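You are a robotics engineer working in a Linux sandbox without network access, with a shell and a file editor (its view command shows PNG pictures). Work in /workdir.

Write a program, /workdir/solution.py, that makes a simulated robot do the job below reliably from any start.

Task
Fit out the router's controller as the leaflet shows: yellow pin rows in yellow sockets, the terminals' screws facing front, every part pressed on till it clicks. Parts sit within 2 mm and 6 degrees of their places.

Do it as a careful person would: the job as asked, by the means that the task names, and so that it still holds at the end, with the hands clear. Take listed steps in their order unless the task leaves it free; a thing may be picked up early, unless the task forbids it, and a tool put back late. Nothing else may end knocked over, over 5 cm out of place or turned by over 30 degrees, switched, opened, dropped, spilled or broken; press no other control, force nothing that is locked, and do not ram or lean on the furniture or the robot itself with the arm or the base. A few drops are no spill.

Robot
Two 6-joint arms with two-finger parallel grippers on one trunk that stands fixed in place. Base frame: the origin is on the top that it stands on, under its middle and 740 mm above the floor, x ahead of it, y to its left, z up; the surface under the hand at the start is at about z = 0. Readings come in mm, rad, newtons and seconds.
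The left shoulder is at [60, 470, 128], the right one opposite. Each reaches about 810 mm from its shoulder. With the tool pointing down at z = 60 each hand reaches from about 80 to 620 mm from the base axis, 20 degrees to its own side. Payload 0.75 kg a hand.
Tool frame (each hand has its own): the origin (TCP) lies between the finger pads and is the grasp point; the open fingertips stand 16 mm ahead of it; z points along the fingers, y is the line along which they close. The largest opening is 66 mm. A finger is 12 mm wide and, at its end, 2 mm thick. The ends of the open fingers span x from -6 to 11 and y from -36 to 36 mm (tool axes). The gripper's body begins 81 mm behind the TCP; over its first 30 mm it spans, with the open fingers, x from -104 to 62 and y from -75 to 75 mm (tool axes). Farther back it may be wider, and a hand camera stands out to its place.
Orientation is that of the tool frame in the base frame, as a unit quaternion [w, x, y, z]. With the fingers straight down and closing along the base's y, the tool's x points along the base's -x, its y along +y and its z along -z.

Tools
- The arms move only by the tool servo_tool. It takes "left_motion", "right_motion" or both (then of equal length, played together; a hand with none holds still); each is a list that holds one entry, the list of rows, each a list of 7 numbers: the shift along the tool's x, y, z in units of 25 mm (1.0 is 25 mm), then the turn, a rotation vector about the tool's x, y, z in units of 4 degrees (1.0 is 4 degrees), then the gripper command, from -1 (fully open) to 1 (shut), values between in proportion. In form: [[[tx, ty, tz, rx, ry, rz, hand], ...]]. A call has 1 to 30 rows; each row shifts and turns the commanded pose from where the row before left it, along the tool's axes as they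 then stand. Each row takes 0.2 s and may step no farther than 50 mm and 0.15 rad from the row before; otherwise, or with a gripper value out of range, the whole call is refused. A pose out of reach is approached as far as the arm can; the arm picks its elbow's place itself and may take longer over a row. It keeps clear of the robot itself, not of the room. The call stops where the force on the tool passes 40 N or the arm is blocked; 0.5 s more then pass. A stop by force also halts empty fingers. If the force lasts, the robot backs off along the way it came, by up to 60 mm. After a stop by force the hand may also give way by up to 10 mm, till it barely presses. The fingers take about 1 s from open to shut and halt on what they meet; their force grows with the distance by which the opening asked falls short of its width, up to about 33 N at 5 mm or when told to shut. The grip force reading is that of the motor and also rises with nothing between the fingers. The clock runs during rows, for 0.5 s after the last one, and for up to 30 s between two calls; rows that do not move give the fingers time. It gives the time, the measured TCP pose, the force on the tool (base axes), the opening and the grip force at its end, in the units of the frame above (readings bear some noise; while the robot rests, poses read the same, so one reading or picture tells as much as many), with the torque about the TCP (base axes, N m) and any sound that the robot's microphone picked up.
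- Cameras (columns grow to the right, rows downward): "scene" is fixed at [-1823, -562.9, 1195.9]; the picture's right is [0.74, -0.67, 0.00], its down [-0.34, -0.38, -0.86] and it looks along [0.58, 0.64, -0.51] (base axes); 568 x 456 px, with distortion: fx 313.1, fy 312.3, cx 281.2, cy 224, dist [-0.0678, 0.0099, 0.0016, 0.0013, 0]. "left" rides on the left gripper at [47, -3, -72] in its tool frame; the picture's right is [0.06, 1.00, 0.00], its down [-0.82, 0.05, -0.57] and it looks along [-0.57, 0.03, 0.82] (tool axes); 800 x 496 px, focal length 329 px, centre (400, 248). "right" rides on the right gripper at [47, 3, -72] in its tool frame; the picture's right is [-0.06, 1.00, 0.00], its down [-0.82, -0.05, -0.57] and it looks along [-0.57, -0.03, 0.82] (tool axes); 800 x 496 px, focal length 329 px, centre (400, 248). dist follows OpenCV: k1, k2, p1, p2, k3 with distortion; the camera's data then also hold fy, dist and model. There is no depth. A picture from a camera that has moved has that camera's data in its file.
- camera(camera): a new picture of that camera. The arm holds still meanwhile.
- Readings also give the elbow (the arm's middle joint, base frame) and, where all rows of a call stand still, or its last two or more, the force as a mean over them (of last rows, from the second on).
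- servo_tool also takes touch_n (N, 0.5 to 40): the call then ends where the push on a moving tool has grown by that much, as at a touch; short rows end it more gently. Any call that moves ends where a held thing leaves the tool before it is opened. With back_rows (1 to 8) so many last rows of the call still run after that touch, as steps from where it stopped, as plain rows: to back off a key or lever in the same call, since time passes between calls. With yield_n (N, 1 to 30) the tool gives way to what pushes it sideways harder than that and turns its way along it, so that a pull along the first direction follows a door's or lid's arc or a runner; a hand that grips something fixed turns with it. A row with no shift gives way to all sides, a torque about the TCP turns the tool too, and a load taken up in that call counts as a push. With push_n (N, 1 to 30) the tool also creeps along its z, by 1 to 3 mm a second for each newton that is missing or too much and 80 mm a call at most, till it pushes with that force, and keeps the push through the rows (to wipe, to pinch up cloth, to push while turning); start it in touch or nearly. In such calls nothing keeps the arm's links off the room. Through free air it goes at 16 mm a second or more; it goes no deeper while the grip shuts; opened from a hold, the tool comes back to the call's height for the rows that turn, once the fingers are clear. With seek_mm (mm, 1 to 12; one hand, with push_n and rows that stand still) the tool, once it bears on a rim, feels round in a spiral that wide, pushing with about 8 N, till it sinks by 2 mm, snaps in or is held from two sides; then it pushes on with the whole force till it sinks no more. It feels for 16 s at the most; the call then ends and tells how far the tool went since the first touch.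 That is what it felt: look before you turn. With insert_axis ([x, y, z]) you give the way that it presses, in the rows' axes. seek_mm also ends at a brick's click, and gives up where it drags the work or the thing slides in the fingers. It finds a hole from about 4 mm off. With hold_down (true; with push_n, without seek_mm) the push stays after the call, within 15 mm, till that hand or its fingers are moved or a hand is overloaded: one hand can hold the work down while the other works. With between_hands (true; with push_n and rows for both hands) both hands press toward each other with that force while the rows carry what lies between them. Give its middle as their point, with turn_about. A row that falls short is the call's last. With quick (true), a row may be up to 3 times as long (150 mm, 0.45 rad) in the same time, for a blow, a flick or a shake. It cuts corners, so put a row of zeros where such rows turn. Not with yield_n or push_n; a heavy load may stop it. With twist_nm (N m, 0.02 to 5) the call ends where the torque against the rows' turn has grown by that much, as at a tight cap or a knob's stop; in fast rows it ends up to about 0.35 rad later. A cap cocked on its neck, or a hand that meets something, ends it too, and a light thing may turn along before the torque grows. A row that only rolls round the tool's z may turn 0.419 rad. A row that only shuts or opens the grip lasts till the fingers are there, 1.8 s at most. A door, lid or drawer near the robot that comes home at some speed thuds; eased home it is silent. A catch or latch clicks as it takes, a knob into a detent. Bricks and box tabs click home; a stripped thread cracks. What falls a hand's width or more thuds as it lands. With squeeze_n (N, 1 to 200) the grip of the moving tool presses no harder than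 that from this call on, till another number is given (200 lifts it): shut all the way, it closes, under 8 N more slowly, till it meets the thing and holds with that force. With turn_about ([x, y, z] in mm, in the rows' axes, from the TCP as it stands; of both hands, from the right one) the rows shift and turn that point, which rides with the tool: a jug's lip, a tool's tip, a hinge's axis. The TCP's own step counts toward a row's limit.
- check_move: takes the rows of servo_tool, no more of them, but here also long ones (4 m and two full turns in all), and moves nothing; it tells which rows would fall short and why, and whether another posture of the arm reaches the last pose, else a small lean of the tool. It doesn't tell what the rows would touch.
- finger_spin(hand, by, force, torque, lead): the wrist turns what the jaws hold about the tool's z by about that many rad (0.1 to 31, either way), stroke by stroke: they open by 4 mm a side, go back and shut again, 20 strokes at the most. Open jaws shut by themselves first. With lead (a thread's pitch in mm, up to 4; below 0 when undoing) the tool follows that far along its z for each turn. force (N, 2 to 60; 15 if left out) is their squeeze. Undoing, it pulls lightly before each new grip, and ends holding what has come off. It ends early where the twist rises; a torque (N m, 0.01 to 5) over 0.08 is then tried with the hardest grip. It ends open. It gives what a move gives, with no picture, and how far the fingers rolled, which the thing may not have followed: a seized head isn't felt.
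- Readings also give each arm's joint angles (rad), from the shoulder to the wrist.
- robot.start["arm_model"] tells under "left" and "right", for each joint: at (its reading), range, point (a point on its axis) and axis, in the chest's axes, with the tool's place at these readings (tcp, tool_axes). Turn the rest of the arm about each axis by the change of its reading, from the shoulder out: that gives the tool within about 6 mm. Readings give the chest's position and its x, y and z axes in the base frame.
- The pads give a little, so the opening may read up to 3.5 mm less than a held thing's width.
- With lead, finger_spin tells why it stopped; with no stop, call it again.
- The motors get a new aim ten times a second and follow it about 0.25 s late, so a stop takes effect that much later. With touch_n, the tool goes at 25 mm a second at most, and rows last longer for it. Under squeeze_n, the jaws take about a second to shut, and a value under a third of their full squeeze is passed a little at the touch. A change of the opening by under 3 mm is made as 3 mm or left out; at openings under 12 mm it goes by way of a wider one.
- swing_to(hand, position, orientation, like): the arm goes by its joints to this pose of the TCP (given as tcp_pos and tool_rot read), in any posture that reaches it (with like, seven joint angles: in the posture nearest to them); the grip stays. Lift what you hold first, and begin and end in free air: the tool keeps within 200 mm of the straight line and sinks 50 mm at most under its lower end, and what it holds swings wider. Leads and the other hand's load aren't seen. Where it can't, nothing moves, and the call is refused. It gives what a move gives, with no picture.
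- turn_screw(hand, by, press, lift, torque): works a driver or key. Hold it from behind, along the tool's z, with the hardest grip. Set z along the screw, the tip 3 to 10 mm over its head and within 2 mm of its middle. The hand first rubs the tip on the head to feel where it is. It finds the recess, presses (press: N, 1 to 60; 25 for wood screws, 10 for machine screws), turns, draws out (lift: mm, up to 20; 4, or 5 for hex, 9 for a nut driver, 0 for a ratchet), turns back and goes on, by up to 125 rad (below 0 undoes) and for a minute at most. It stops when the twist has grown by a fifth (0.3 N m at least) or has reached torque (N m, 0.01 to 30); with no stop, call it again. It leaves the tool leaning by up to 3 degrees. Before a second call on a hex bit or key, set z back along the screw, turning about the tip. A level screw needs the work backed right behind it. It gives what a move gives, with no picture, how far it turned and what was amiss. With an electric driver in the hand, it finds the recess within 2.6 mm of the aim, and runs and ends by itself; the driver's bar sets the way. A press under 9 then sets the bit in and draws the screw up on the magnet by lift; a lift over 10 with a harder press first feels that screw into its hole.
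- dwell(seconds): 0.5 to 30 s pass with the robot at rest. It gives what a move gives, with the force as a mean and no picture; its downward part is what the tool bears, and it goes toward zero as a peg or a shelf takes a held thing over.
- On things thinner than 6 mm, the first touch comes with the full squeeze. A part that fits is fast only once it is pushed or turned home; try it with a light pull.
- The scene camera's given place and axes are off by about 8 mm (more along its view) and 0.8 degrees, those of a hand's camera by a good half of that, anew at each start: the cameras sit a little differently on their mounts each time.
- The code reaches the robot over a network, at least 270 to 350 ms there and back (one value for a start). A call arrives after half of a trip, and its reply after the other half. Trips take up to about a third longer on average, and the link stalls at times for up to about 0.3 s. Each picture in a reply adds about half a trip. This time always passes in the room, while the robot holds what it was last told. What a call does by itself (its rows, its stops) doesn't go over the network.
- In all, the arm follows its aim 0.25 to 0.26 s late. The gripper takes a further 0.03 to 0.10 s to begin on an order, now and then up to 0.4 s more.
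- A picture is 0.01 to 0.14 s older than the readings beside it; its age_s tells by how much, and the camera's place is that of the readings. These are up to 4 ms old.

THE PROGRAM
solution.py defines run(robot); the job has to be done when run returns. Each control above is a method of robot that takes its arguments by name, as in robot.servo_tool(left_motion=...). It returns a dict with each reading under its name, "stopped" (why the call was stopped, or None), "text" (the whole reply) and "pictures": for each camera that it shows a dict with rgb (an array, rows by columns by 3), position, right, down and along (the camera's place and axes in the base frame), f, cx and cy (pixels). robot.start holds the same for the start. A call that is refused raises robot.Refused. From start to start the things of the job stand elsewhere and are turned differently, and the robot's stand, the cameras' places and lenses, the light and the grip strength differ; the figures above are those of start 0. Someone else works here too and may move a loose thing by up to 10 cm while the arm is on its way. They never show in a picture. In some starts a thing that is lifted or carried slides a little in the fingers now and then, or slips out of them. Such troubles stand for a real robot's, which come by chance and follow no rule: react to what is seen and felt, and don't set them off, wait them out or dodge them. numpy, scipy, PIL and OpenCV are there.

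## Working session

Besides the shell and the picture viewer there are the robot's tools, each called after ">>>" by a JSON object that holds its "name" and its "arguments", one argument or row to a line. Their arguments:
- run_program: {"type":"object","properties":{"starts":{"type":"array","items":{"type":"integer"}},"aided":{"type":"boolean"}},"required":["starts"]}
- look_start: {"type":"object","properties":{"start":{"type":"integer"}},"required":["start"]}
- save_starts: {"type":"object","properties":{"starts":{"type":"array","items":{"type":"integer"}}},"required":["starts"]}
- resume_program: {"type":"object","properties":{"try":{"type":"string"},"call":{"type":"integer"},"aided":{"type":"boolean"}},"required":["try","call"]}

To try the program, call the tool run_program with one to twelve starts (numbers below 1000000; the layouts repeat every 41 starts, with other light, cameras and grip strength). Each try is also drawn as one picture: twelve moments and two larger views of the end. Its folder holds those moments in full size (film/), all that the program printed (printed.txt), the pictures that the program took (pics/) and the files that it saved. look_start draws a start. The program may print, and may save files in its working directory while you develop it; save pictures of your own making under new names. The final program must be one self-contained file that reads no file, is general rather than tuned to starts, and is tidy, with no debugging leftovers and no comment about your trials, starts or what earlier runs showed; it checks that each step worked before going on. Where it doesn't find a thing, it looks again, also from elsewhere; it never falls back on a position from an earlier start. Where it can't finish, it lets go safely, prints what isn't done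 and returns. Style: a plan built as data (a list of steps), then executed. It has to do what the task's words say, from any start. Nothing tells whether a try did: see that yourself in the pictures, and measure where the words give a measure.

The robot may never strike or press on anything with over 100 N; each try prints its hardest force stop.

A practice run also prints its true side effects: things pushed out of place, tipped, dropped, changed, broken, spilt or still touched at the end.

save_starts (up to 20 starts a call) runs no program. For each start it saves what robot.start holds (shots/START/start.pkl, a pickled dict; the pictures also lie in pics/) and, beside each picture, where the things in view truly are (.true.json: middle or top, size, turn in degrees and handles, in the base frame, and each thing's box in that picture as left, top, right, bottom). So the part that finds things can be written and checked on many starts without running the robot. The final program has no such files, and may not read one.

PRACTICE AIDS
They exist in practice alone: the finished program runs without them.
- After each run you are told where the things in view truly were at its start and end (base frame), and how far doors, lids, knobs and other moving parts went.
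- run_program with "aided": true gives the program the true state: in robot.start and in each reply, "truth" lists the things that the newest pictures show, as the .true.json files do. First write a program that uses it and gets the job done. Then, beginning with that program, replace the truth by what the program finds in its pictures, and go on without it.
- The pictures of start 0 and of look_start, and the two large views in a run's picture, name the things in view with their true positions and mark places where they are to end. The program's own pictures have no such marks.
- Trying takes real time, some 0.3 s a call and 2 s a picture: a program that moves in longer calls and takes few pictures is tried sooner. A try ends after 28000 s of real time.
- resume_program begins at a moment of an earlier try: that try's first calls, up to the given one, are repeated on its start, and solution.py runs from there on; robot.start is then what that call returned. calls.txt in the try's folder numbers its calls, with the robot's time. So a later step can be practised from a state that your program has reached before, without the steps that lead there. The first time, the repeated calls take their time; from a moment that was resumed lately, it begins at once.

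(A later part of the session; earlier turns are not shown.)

View /tmp/v/a.png

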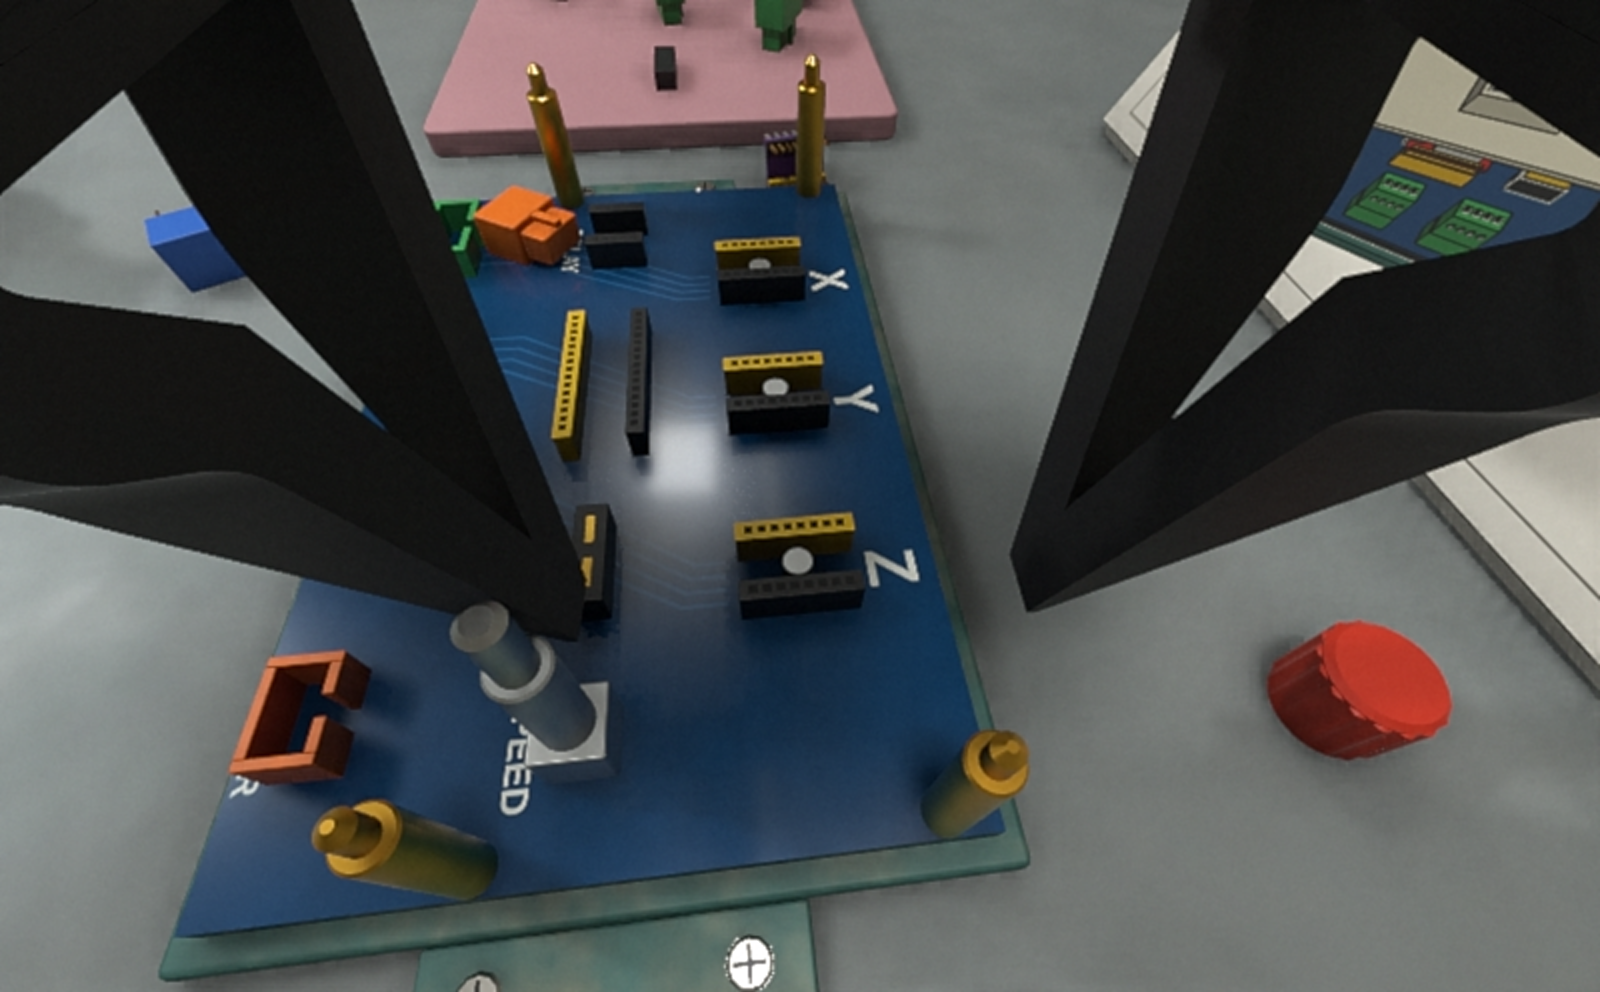

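View /tmp/v/b.png

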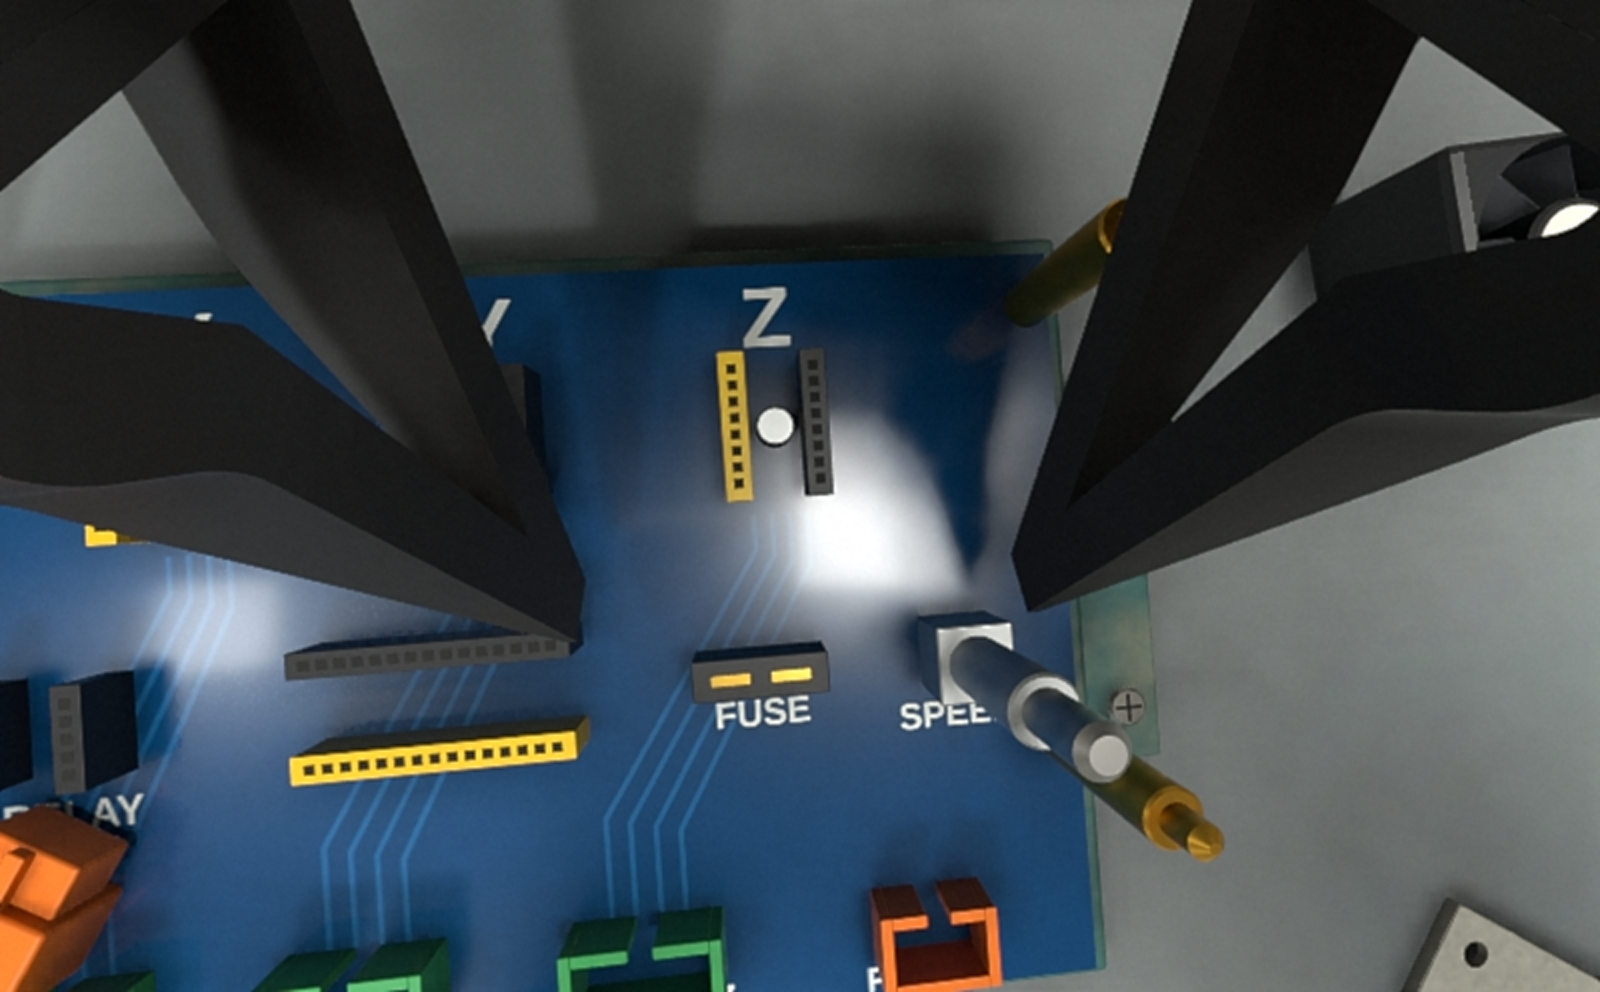

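```bash
cd /workdir; cat > dev/geo.py <<'EOF'
import numpy as np, cv2, pickle
from scipy.spatial.transform import Rotation as Rot
np.set_printoptions(precision=2,suppress=True,linewidth=220)
def rv(v): return cv2.Rodrigues(np.asarray(v,float))[0]
def lg(R): return Rot.from_matrix(R[:3,:3]).as_rotvec()
def T_(R=None,p=(0,0,0)):
    T=np.eye(4)
    if R is not None: T[:3,:3]=R[:3,:3]
    T[:3,3]=p; return T
def inv(T): return T_(T[:3,:3].T,-T[:3,:3].T@T[:3,3])
def ex(x): return T_(rv(x[3:6]),x[:3])
def ap(T,P): return P@T[:3,:3].T+T[:3,3]
def rz(a): return rv([0,0,np.radians(a)])
def ry(a): return rv([0,np.radians(a),0])
def rx(a): return rv([np.radians(a),0,0])
def qR(q): return Rot.from_quat([q[1],q[2],q[3],q[0]]).as_matrix()
def d6(T): return np.r_[T[:3,3],np.degrees(lg(T))]
F,CX,CY=329.2,399.5,247.5
def camT(p):
    R=np.array([-np.array(p['right']),-np.array(p['down']),p['along']]).T
    u,_,vt=np.linalg.svd(R); return T_(u@vt,p['position'])
def proj(Pc): return Pc[...,:2]/Pc[...,2:]*F+[CX,CY]
def rays(uv): return np.concatenate([(uv-[CX,CY])/F,np.ones(uv.shape[:-1]+(1,))],-1)
def box(m,x0,x1,y0,y1,z0,z1): return (m,0,(x0+x1)/2,(y0+y1)/2,(z0+z1)/2,abs(x1-x0)/2,abs(y1-y0)/2,abs(z1-z0)/2)
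def cbox(m,x,y,sx,sy,z0,z1): return (m,0,x,y,(z0+z1)/2,sx/2,sy/2,abs(z1-z0)/2)
def cyl(m,x,y,r,z0,z1): return (m,1,x,y,(z0+z1)/2,r,r,abs(z1-z0)/2)
class Shape:
    def __init__(s,prims):
        s.mat=[p[0] for p in prims]; a=np.array([p[1:] for p in prims],float)
        s.round=a[:,0]>0; s.c=a[:,1:4]; s.h=a[:,4:7]
        names=sorted(set(s.mat)); s.mi=np.array([names.index(m) for m in s.mat]+[-1])
    def cast(s,o,d):
        d=np.where(np.abs(d)<1e-9,1e-9,d).astype(np.float32); c=(s.c-o).astype(np.float32);h=s.h.astype(np.float32)
        near=[];far=[]
        for k in range(3):
            iv=1/d[:,k:k+1]; m=c[:,k]*iv; e=h[:,k]*np.abs(iv); near.append(m-e);far.append(m+e)
        r=s.round
        if r.any():
            a=(d[:,:2]**2).sum(1,keepdims=True); b=d[:,:2]@c[r,:2].T/a
            cr=d[:,:1]*c[r,1]-d[:,1:2]*c[r,0]
            q=(h[r,0]**2-cr**2/a)/a; e=np.sign(q)*np.sqrt(np.abs(q))
            near[0][:,r]=near[1][:,r]=b-e; far[0][:,r]=far[1][:,r]=b+e
        tn=np.maximum(np.maximum(near[0],near[1]),near[2]); tf=np.minimum(np.minimum(far[0],far[1]),far[2])
        tn[(tn>tf)|(tn<0)]=np.inf
        i=tn.argmin(1); n=np.arange(len(d)); t=tn[n,i]
        face=np.where(near[2][n,i]==t,2,np.where(near[0][n,i]==t,0,1))
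        return t,np.where(np.isfinite(t),i,-1),face
    def samples(s,o,step):
        I=[];U=[];D=[]
        for i,(c,h,r) in enumerate(zip(s.c,s.h,s.round)):
            def line(u,k):
                n=int(np.clip((2*h[k]-.6)/step,0,24))
                if n==0: return
                u=np.tile(np.array(u,float),(n,1)); u[:,k]=((np.arange(n)+.5)/n*2-1)*(1-.3/h[k])
                I.append(np.full(n,i));U.append(u);D.append(np.tile(np.eye(3)[k],(n,1)))
            if r:
                n=int(np.clip(6.3*h[0]/step,8,40)); a=np.arange(n)/n*2*np.pi
                for z in (-1,1):
                    I.append(np.full(n,i));U.append(np.c_[np.cos(a),np.sin(a),np.full(n,z)]);D.append(np.c_[-np.sin(a),np.cos(a),np.zeros(n)])
                v=(o-c)[:2]; L=np.linalg.norm(v)
                if L>h[0]:
                    for sg in (-1,1):
                        b=np.arctan2(v[1],v[0])+sg*np.arccos(h[0]/L); line([np.cos(b),np.sin(b),0],2)
            else:
                for k in range(3):
                    for a in (-1,1):
                        for b in (-1,1):
                            u=np.zeros(3);u[(k+1)%3]=a;u[(k+2)%3]=b
                            if a*(o-c)[(k+1)%3]>h[(k+1)%3] or b*(o-c)[(k+2)%3]>h[(k+2)%3]: line(u,k)
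        return np.concatenate(I),np.concatenate(U),np.concatenate(D)
    def pts(s,I,U): return s.c[I]+s.h[I]*U
    def edges(s,Tco,step,mask=None,clear=2.0):
        "visible edge samples seen from a camera; Tco: object in camera frame"
        To=inv(Tco); o=To[:3,3]
        I,U,D=s.samples(o,step); P=s.pts(I,U); Pc=ap(Tco,P); uv=proj(Pc)
        ok=(Pc[:,2]>20)&(uv[:,0]>6)&(uv[:,0]<793)&(uv[:,1]>6)&(uv[:,1]<489)
        if mask is not None: ok[ok]=~mask[uv[ok,1].astype(int),uv[ok,0].astype(int)]
        I,U,D,P,Pc,uv=I[ok],U[ok],D[ok],P[ok],Pc[ok],uv[ok]
        t=proj(ap(Tco,P+.1*D))-uv; L=np.linalg.norm(t,axis=1,keepdims=True); t/=L; n=np.c_[-t[:,1],t[:,0]]
        ok=L[:,0]*Pc[:,2]/F>.025
        tt,_,_=s.cast(o,rays(uv)@To[:3,:3].T); ok&=tt>Pc[:,2]-.4
        I,U,P,Pc,uv,n=I[ok],U[ok],P[ok],Pc[ok],uv[ok],n[ok]
        H=[s.cast(o,rays(uv+k*n)@To[:3,:3].T) for k in (-clear,-.3,.3,clear)]
        def same(a,b,tol):
            with np.errstate(invalid='ignore'): return (s.mi[a[1]]==s.mi[b[1]])&((a[1]<0)|((a[2]==b[2])&(np.abs(a[0]-b[0])<tol)))
        ok=~same(H[1],H[2],1.5)&same(H[0],H[1],8)&same(H[2],H[3],8)&((H[1][1]==I)|(H[2][1]==I))
        return dict(I=I[ok],U=U[ok],P=P[ok],uv=uv[ok],n=n[ok],a=H[1][1][ok],b=H[2][1][ok])
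def upright(p): return np.ascontiguousarray(p['rgb'][::-1,::-1])
def search(im,e,rng,sig=None):
    ts=np.arange(-rng-1,rng+1.01,.5); n=e['n']; t=np.c_[n[:,1],-n[:,0]]
    g=e['uv'][:,None]+ts[None,:,None]*n[:,None]
    pr=sum(cv2.remap(im,*np.moveaxis((g+k*t[:,None]).astype(np.float32),2,0),cv2.INTER_CUBIC) for k in (-1,0,1))/3
    d=np.linalg.norm(pr[:,2:]-pr[:,:-2],axis=2); tt=ts[1:-1]
    pk=(d[:,1:-1]>=d[:,2:])&(d[:,1:-1]>d[:,:-2])
    sc=np.where(pk,np.minimum(d[:,1:-1],40)**.5*np.exp(-.5*(tt[1:-1]/(sig or rng*.7))**2),0)
    j=sc.argmax(1)+1; r=np.arange(len(j)); a,b,c=d[r,j-1],d[r,j],d[r,j+1]
    off=tt[j]+.25*(a-c)/np.minimum(a-2*b+c,-1e-6)
    w=np.clip((b-4)/12,0,1)*(sc.max(1)>0)
    return np.where(w>0,off,0),w
def jac(Pc,n):
    "d(normal offset)/d(camera-frame point)"
    z=Pc[:,2]; return np.c_[n[:,0]*F/z,n[:,1]*F/z,-F*(n*Pc[:,:2]).sum(1)/z**2]
def fit(im,shape,Tco,step,mask,rngs=(8,6,4,3,2,2)):
    for rng in rngs:
        e=shape.edges(Tco,step,mask); off,w=search(im,e,rng); tgt=e['uv']+off[:,None]*e['n']
        for it in range(4):
            Pc=ap(Tco,e['P']); r=((tgt-proj(Pc))*e['n']).sum(1); g=jac(Pc,e['n'])@Tco[:3,:3]
            J=np.c_[g,np.cross(e['P'],g)]; W=w/(1+(r/(rng*.2))**2)
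            Tco=Tco@ex(np.linalg.solve(J.T@(J*W[:,None])+np.diag([.01]*3+[30]*3),J.T@(W*r)))
    return Tco,(w*(np.abs(r)<.7)).sum()/len(r),len(r)
def overlay(im,shape,Tco,sc=2,step=.7,crop=None,mask=None):
    o=cv2.resize(np.clip(im,0,255).astype(np.uint8)[:,:,::-1],None,fx=sc,fy=sc,interpolation=cv2.INTER_CUBIC)
    e=shape.edges(Tco,step,mask,clear=.4)
    for u,v in (e['uv']+.5)*sc-.5: cv2.circle(o,(int(round(u)),int(round(v))),0 if sc<4 else 1,(255,0,255),-1)
    if crop:
        lo=np.maximum(e['uv'].min(0)-crop,0)*sc;hi=(e['uv'].max(0)+crop)*sc
        o=o[int(lo[1]):int(hi[1]),int(lo[0]):int(hi[0])]
    return o
def tile(ims,cols):
    H=max(i.shape[0] for i in ims);W=max(i.shape[1] for i in ims)
    o=np.zeros(((len(ims)+cols-1)//cols*H,cols*W,3),np.uint8)
    for k,i in enumerate(ims): o[k//cols*H:k//cols*H+i.shape[0],k%cols*W:k%cols*W+i.shape[1]]=i
    return o
def bundle(make,par,views,step,rngs=(3,3,2,2,1.5),fixed=(),pw=.3,verbose=True):
    "views: list of [im,Tco,mask]; fits named parameters and each view's pose"
    keys=[k for k in par if k not in fixed]; par=dict(par); p0=dict(par)
    for rng in rngs:
        sh=make(par); obs=[]
        for im,T,mask in views:
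            e=sh.edges(T,step,mask); off,w=search(im,e,rng); obs.append((e,e['uv']+off[:,None]*e['n'],w))
        for it in range(3):
            sh=make(par); ds=[make({**par,k:par[k]+.01}) for k in keys]
            n=len(keys); H=np.zeros((n+6*len(views),)*2); b=np.zeros(len(H)); rr=[]
            for vi,((e,tgt,w),v) in enumerate(zip(obs,views)):
                T=v[1];P=sh.pts(e['I'],e['U']);Pc=ap(T,P); r=((tgt-proj(Pc))*e['n']).sum(1); g=jac(Pc,e['n'])@T[:3,:3]
                J=np.c_[np.array([((d.pts(e['I'],e['U'])-P)*g).sum(1)*100 for d in ds]).T,g,np.cross(P,g)]
                W=w/(1+(r/(rng*.2))**2); ix=np.r_[:n,n+6*vi:n+6*vi+6]
                H[np.ix_(ix,ix)]+=J.T@(J*W[:,None]); b[ix]+=J.T@(W*r); rr.append(r[w>.5])
            H+=np.diag([pw]*n+([.01]*3+[10]*3)*len(views)); b[:n]+=pw*np.array([p0[k]-par[k] for k in keys])
            x=np.linalg.solve(H,b)
            for k,d in zip(keys,x): par[k]+=d
            for vi,v in enumerate(views): v[1]=v[1]@ex(x[n+6*vi:n+6*vi+6])
        rr=np.concatenate(rr)
        if verbose: print('rng',rng,'n',len(rr),'mad',np.median(np.abs(rr)).round(3))
    sd=np.sqrt(np.diag(np.linalg.inv(H)))[:n]
    if verbose: print(', '.join(f'{k}={par[k]:.2f}'+(f'(?{s:.1f})' if s>.3 else '') for k,s in zip(keys,sd)))
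    return par
def dark_mask(im):
    "the fingers: big dark regions reaching the picture's top"
    m=(cv2.GaussianBlur(im,(0,0),1.5).max(2)<62)&(np.ptp(cv2.GaussianBlur(im,(0,0),1.5),axis=2)<14)
    m=cv2.morphologyEx(m.astype(np.uint8),cv2.MORPH_OPEN,np.ones((7,7),np.uint8))
    n,l=cv2.connectedComponents(m); keep=np.unique(np.r_[l[0],l[:300,0],l[:300,-1]]); m=np.isin(l,keep[keep>0])
    return cv2.dilate(m.astype(np.uint8),np.ones((11,11),np.uint8))>0
EOF
cat > dev/t1.py <<'EOF'
from geo import *
import json
p=json.load(open('../runs/004_start1/pics/029_right.json')); T=camT(p)
def bp(u,v,z):
    d=T[:3,:3]@rays(np.array([u,v],float)); return T[:3,3]+d*(z-T[2,3])/d[2]
pts=dict(capX=(294,168,16),capY=(389,166,16),capZ=(482,164,16),ly0=(333,264,18),ly1=(417,261,18),lb0=(333,232,18),lb1=(417,229,18),fuse=(476,244,18),mx=(248,348,18),my=(343,343,18),mz=(436,338,18),pw=(532,334,18),fl=(199,372,10),fr=(581,355,10),bm=(390,116,10),tl=(150,293,55),tr=(622,277,55))
W={k:bp(*v) for k,v in pts.items()}
d=W['fl']-W['fr']; yaw=np.degrees(np.arctan2(d[1],d[0]))-90; print(yaw,np.linalg.norm(d))
c=(W['fl']+W['fr'])/2
for k in W: print(k,(W[k]-c)@rz(yaw))
print(c)
EOF
cd dev; python3 t1.py
```

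```text
-0.8135882675732944 189.77252601398888
capX [96.8  44.72  6.  ]
capY [96.73 -0.52  6.  ]
capZ [ 96.68 -45.75   6.  ]
ly0 [50.57 27.31  8.  ]
ly1 [ 50.67 -12.36   8.  ]
lb0 [65.64 26.86  8.  ]
lb1 [ 65.88 -12.86   8.  ]
fuse [ 57.86 -40.92   8.  ]
mx [12.84 67.75  8.  ]
my [13.3  23.76  8.  ]
mz [ 13.82 -20.22   8.  ]
pw [ 13.81 -66.56   8.  ]
fl [ 0.   94.89  0.  ]
fr [ -0.   -94.89  -0.  ]
bm [123.34  -1.89   0.  ]
tl [43.78 85.42 45.  ]
tr [ 43.46 -85.06  45.  ]
[ 201.77 -100.38   10.  ]
```

```bash
cd /workdir/dev; cat > bmodel.py <<'EOF'
from geo import *
BP=dict(L=124,W=190,zp=10,zb=8.4,bL=128,bW=194,zs=18.5,sw=3.6,dl=21.5,dx=35,dX=45.3,dY=0,dZ=-45.3,dg=6.35,
 mx=-3.7,my=7.3,mg=7.62,ml=39.3,fx=-4,fy=-41,fw=6,fl=19,fz=18,rx=-5,ry=62,rg=7,rl=14,
 tx=-48.5,t1=68,t2=24,t3=-20,t4=-66.5,tl=24,pl=18,tw=12,tz=18,wall=1.8,key=2,
 py=87,pxf=-18,pxb=55,pr=3.5,pz=46,qr=2,qz=52,sx=-4,sy=-72,sb=12,sbz=18,sr=4.5,sz=46,s2r=3,s2z=60,cr=2.5,cz=16,
 ex=0,el=60,ey=112,ez=3)
def mkboard(p):
    g=type('o',(),p); P=[cbox('pcb',0,0,g.L,g.W,g.zb,g.zp),cbox('base',0,0,g.bL,g.bW,0,g.zb),cbox('base',g.ex,0,g.el,2*g.ey,0,g.ez)]
    for y in (g.dX,g.dY,g.dZ):
        P+=[cbox('yellow',g.dx,y+g.dg,g.dl,g.sw,g.zp,g.zs),cbox('black',g.dx,y-g.dg,g.dl,g.sw,g.zp,g.zs),cyl('metal',g.dx,y,g.cr,g.zp,g.cz)]
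    P+=[cbox('yellow',g.mx-g.mg,g.my,g.sw,g.ml,g.zp,g.zs),cbox('black',g.mx+g.mg,g.my,g.sw,g.ml,g.zp,g.zs),cbox('black',g.fx,g.fy,g.fw,g.fl,g.zp,g.fz)]
    P+=[cbox('black',g.rx,g.ry+s*g.rg,g.rl,g.sw,g.zp,g.zs) for s in (-1,1)]
    for y,l,m in ((g.t1,g.tl,'green'),(g.t2,g.tl,'green'),(g.t3,g.tl,'green'),(g.t4,g.pl,'orange')):
        x0,x1=g.tx-g.tw/2,g.tx+g.tw/2
        P+=[box(m,x0,x0+g.wall,y-l/2,y+l/2,g.zp,g.tz)]
        for s in (-1,1): P+=[box(m,x0,x1,y+s*l/2,y+s*(l/2-g.wall),g.zp,g.tz),box(m,x1-g.wall,x1,y+s*g.key,y+s*l/2,g.zp,g.tz)]
    for x in (g.pxf,g.pxb):
        for s in (-1,1): P+=[cyl('brass',x,s*g.py,g.pr,g.zp,g.pz),cyl('brass',x,s*g.py,g.qr,g.pz,g.qz)]
    P+=[cbox('metal',g.sx,g.sy,g.sb,g.sb,g.zp,g.sbz),cyl('metal',g.sx,g.sy,g.sr,g.sbz,g.sz),cyl('metal',g.sx,g.sy,g.s2r,g.sz,g.s2z)]
    return Shape(P)
EOF
cat > t2.py <<'EOF'
from bmodel import *
import json,time
L=pickle.load(open('../runs/005_start1/log.pkl','rb'))
sh=mkboard(BP); TB=T_(rz(-.8),[263.8,-101,0])
views=[];ov=[]
for i in (5,11,13,21,23,27,33,35,37):
    p=L[i]['pic']; im=upright(p).astype(np.float32); m=dark_mask(im); T0=inv(camT(p))@TB
    t=time.time();T,q,n=fit(im,sh,T0,2,m,(14,12,10,8,6,4,3,2)); print(i,q,n,d6(inv(T0)@T),time.time()-t)
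    ov.append(overlay(im,sh,T,1,1.5,mask=m))
cv2.imwrite('/tmp/v/a.png',tile(ov,2))
EOF
python3 t2.py
```

```text
5 0.71147823 973 [-0.58  0.44  2.65  0.34  1.25  0.43] 0.15086674690246582
11 0.6032954 668 [-1.26 -2.52 -1.34 -0.49 -0.58  1.04] 0.11362338066101074
13 0.50535095 802 [ 0.54 -2.1   0.86 -1.74 -1.64  0.76] 0.11724472045898438
21 0.63054883 862 [-0.97 -2.22 -1.15  0.28  1.69  0.36] 0.12848663330078125
23 0.45101866 786 [-1.34 -2.86 -3.07 -0.2  -0.56  0.66] 0.12498641014099121
27 0.6140134 772 [-1.53 -1.29 -2.02  0.03  0.2   0.33] 0.11778521537780762
33 0.5935241 921 [-0.47  2.55  5.85  1.07 -0.62  0.35] 0.12511062622070312
35 0.4814597 887 [-1.95 -2.22 -2.08 -0.61 -2.5   0.44] 0.11969685554504395
37 0.63169634 946 [ 0.81 -0.08  2.54  0.48  1.8   0.34] 0.12420272827148438
```

View /tmp/v/a.png

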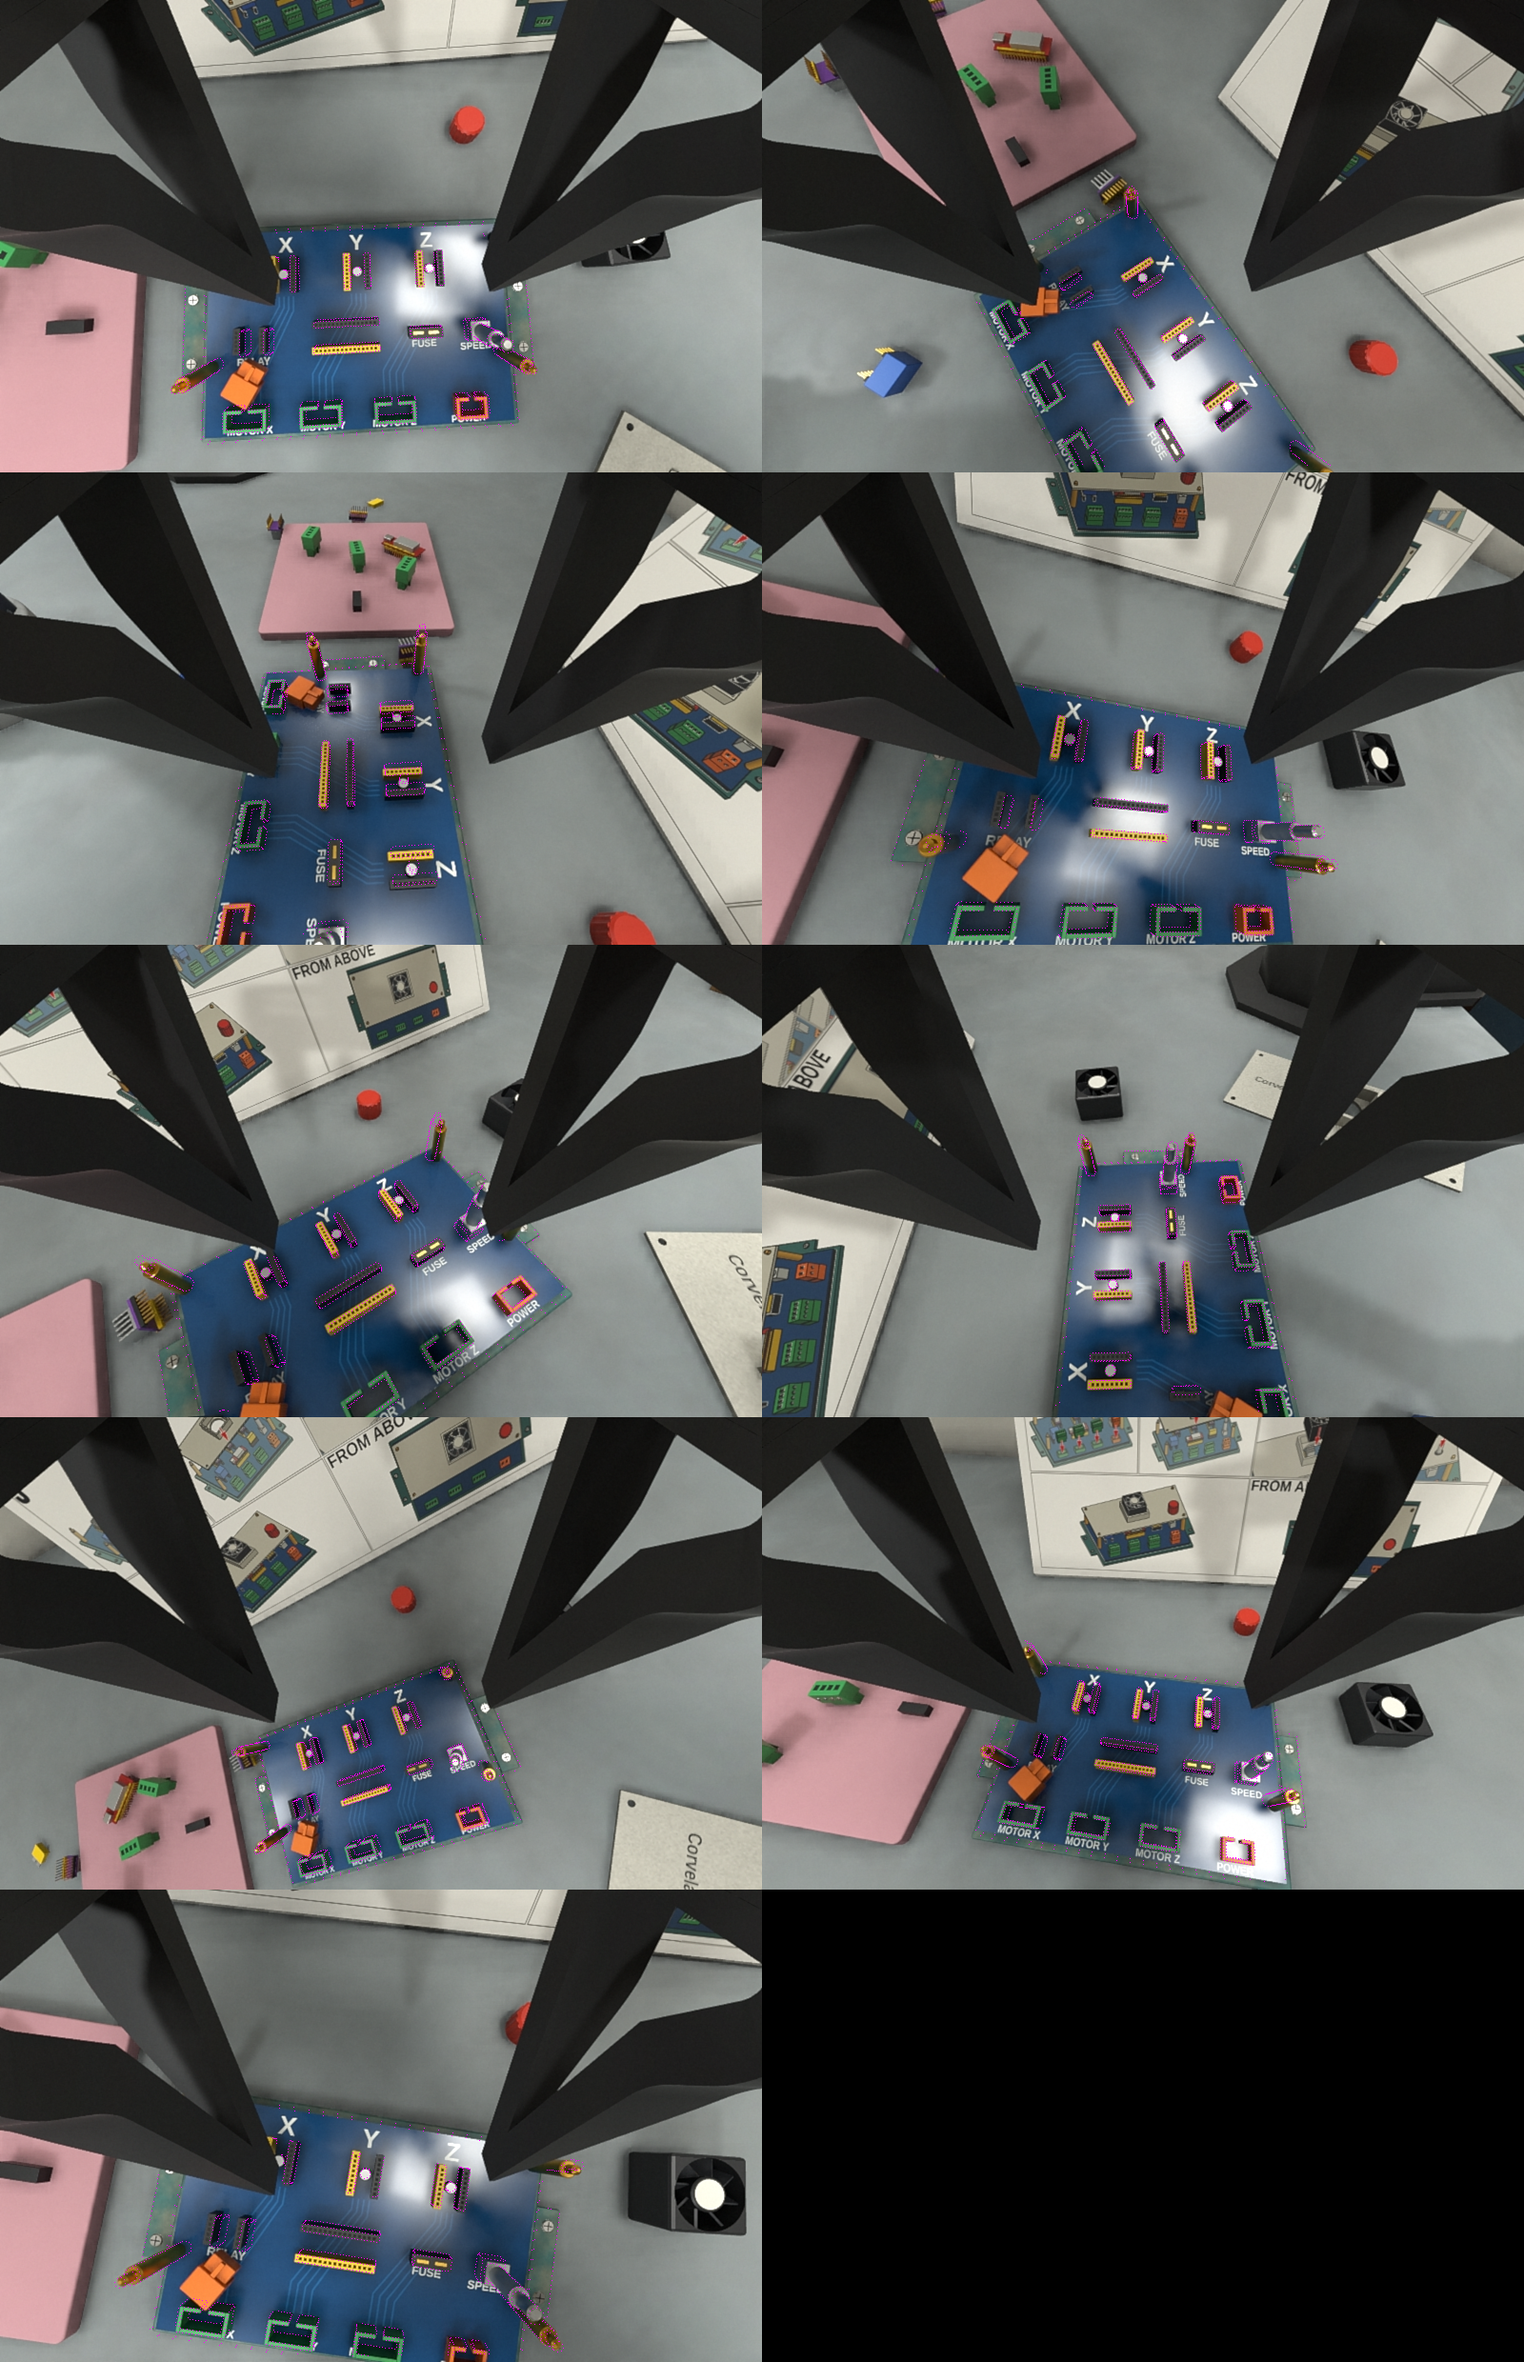

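```bash
cd /workdir/dev; cat > t3.py <<'EOF'
from bmodel import *
import json,time,glob
L=pickle.load(open('../runs/005_start1/log.pkl','rb'))
pics=[(i,e['pic']) for i,e in enumerate(L) if e['kind']=='pic' and e['tag']=='board' and e['side']=='right']
for n in (29,32,34,36,39,41,43,46,48,51,54,56):
    p=json.load(open(f'../runs/004_start1/pics/{n:03d}_right.json')); p['rgb']=cv2.imread(f'../runs/004_start1/pics/{n:03d}_right.png')[:,:,::-1]; pics.append((1000+n,p))
BP.update(dX=45,dZ=-45)
sh=mkboard(BP); TB=T_(rz(-.4),[263,-102,0])
views=[];ov=[]
for i,p in pics:
    im=upright(p).astype(np.float32); m=dark_mask(im); T0=inv(camT(p))@TB
    T,q,n=fit(im,sh,T0,2,m,(18,14,12,10,8,6,4,3)); views.append([im,T,m])
par=bundle(mkboard,BP,views,2,(8,6,6,5,4,3),fixed=('zp','dX','dZ'))
sh=mkboard(par)
for v in views: v[1],q,n=fit(v[0],sh,v[1],2,v[2],(10,8,6,4,3)); print(round(q,2),end=' ')
par=bundle(mkboard,par,views,1.5,(4,3,3,2,2,1.5,1.5),fixed=('zp','dX','dZ'))
pickle.dump((par,[(i,v[1]) for (i,p),v in zip(pics,views)]),open('board1.pkl','wb'))
sh=mkboard(par)
cv2.imwrite('/tmp/v/a.png',tile([overlay(views[k][0],sh,views[k][1],2,.7,mask=views[k][2]) for k in (26,29)],1))
EOF
time python3 t3.py
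```

```text
rng 8 n 21910 mad 0.724
rng 6 n 21644 mad 0.494
rng 6 n 21920 mad 0.324
rng 5 n 21715 mad 0.238
rng 4 n 21474 mad 0.207
rng 3 n 21121 mad 0.193
L=121.18, W=185.64, zb=4.05, bL=130.89, bW=195.32, zs=17.98, sw=3.97, dl=22.48, dx=33.27, dY=-0.00, dg=6.21, mx=-4.88, my=7.82, mg=7.46, ml=39.94, fx=-4.86, fy=-40.13, fw=6.15, fl=20.61, fz=18.01, rx=-5.28, ry=61.25, rg=6.82, rl=15.37, tx=-48.92, t1=66.52, t2=23.49, t3=-19.56, t4=-64.57, tl=23.81, pl=17.96, tw=11.91, tz=18.44, wall=1.77, key=2.02, py=89.05, pxf=-20.50, pxb=51.88, pr=3.78, pz=40.99, qr=2.08, qz=46.33, sx=-4.88, sy=-72.40, sb=11.53, sbz=21.33, sr=4.35, sz=44.28, s2r=2.88, s2z=56.48, cr=2.76, cz=15.80, ex=-0.21, el=58.05, ey=111.50, ez=2.58
0.87 0.91 0.87 0.85 0.88 0.86 0.57 0.87 0.89 0.89 0.88 0.87 0.92 0.85 0.85 0.85 0.87 0.9 0.93 0.85 0.85 0.85 0.84 0.82 0.82 0.85 0.39 0.91 0.87 0.87 rng 4 n 28954 mad 0.185
rng 3 n 28575 mad 0.174
rng 3 n 28571 mad 0.174
rng 2 n 28133 mad 0.167
rng 2 n 28098 mad 0.167
rng 1.5 n 27707 mad 0.162
rng 1.5 n 27676 mad 0.161
L=121.17, W=185.58, zb=3.87, bL=130.97, bW=195.45, zs=17.93, sw=4.00, dl=22.52, dx=33.27, dY=-0.01, dg=6.21, mx=-4.89, my=7.81, mg=7.46, ml=39.96, fx=-4.85, fy=-40.14, fw=6.13, fl=20.63, fz=17.95, rx=-4.90, ry=61.22, rg=6.81, rl=15.14, tx=-48.90, t1=66.51, t2=23.48, t3=-19.57, t4=-64.56, tl=23.81, pl=18.00, tw=11.90, tz=18.42, wall=1.79, key=2.03, py=89.07, pxf=-20.50, pxb=51.88, pr=3.80, pz=40.45, qr=2.07, qz=46.24, sx=-4.88, sy=-72.41, sb=11.54, sbz=21.26, sr=4.35, sz=44.11, s2r=2.89, s2z=56.45, cr=2.78, cz=15.73, ex=-0.27, el=57.91, ey=111.50, ez=2.54
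real	0m17.827s
user	0m22.199s
sys	0m0.368s
```

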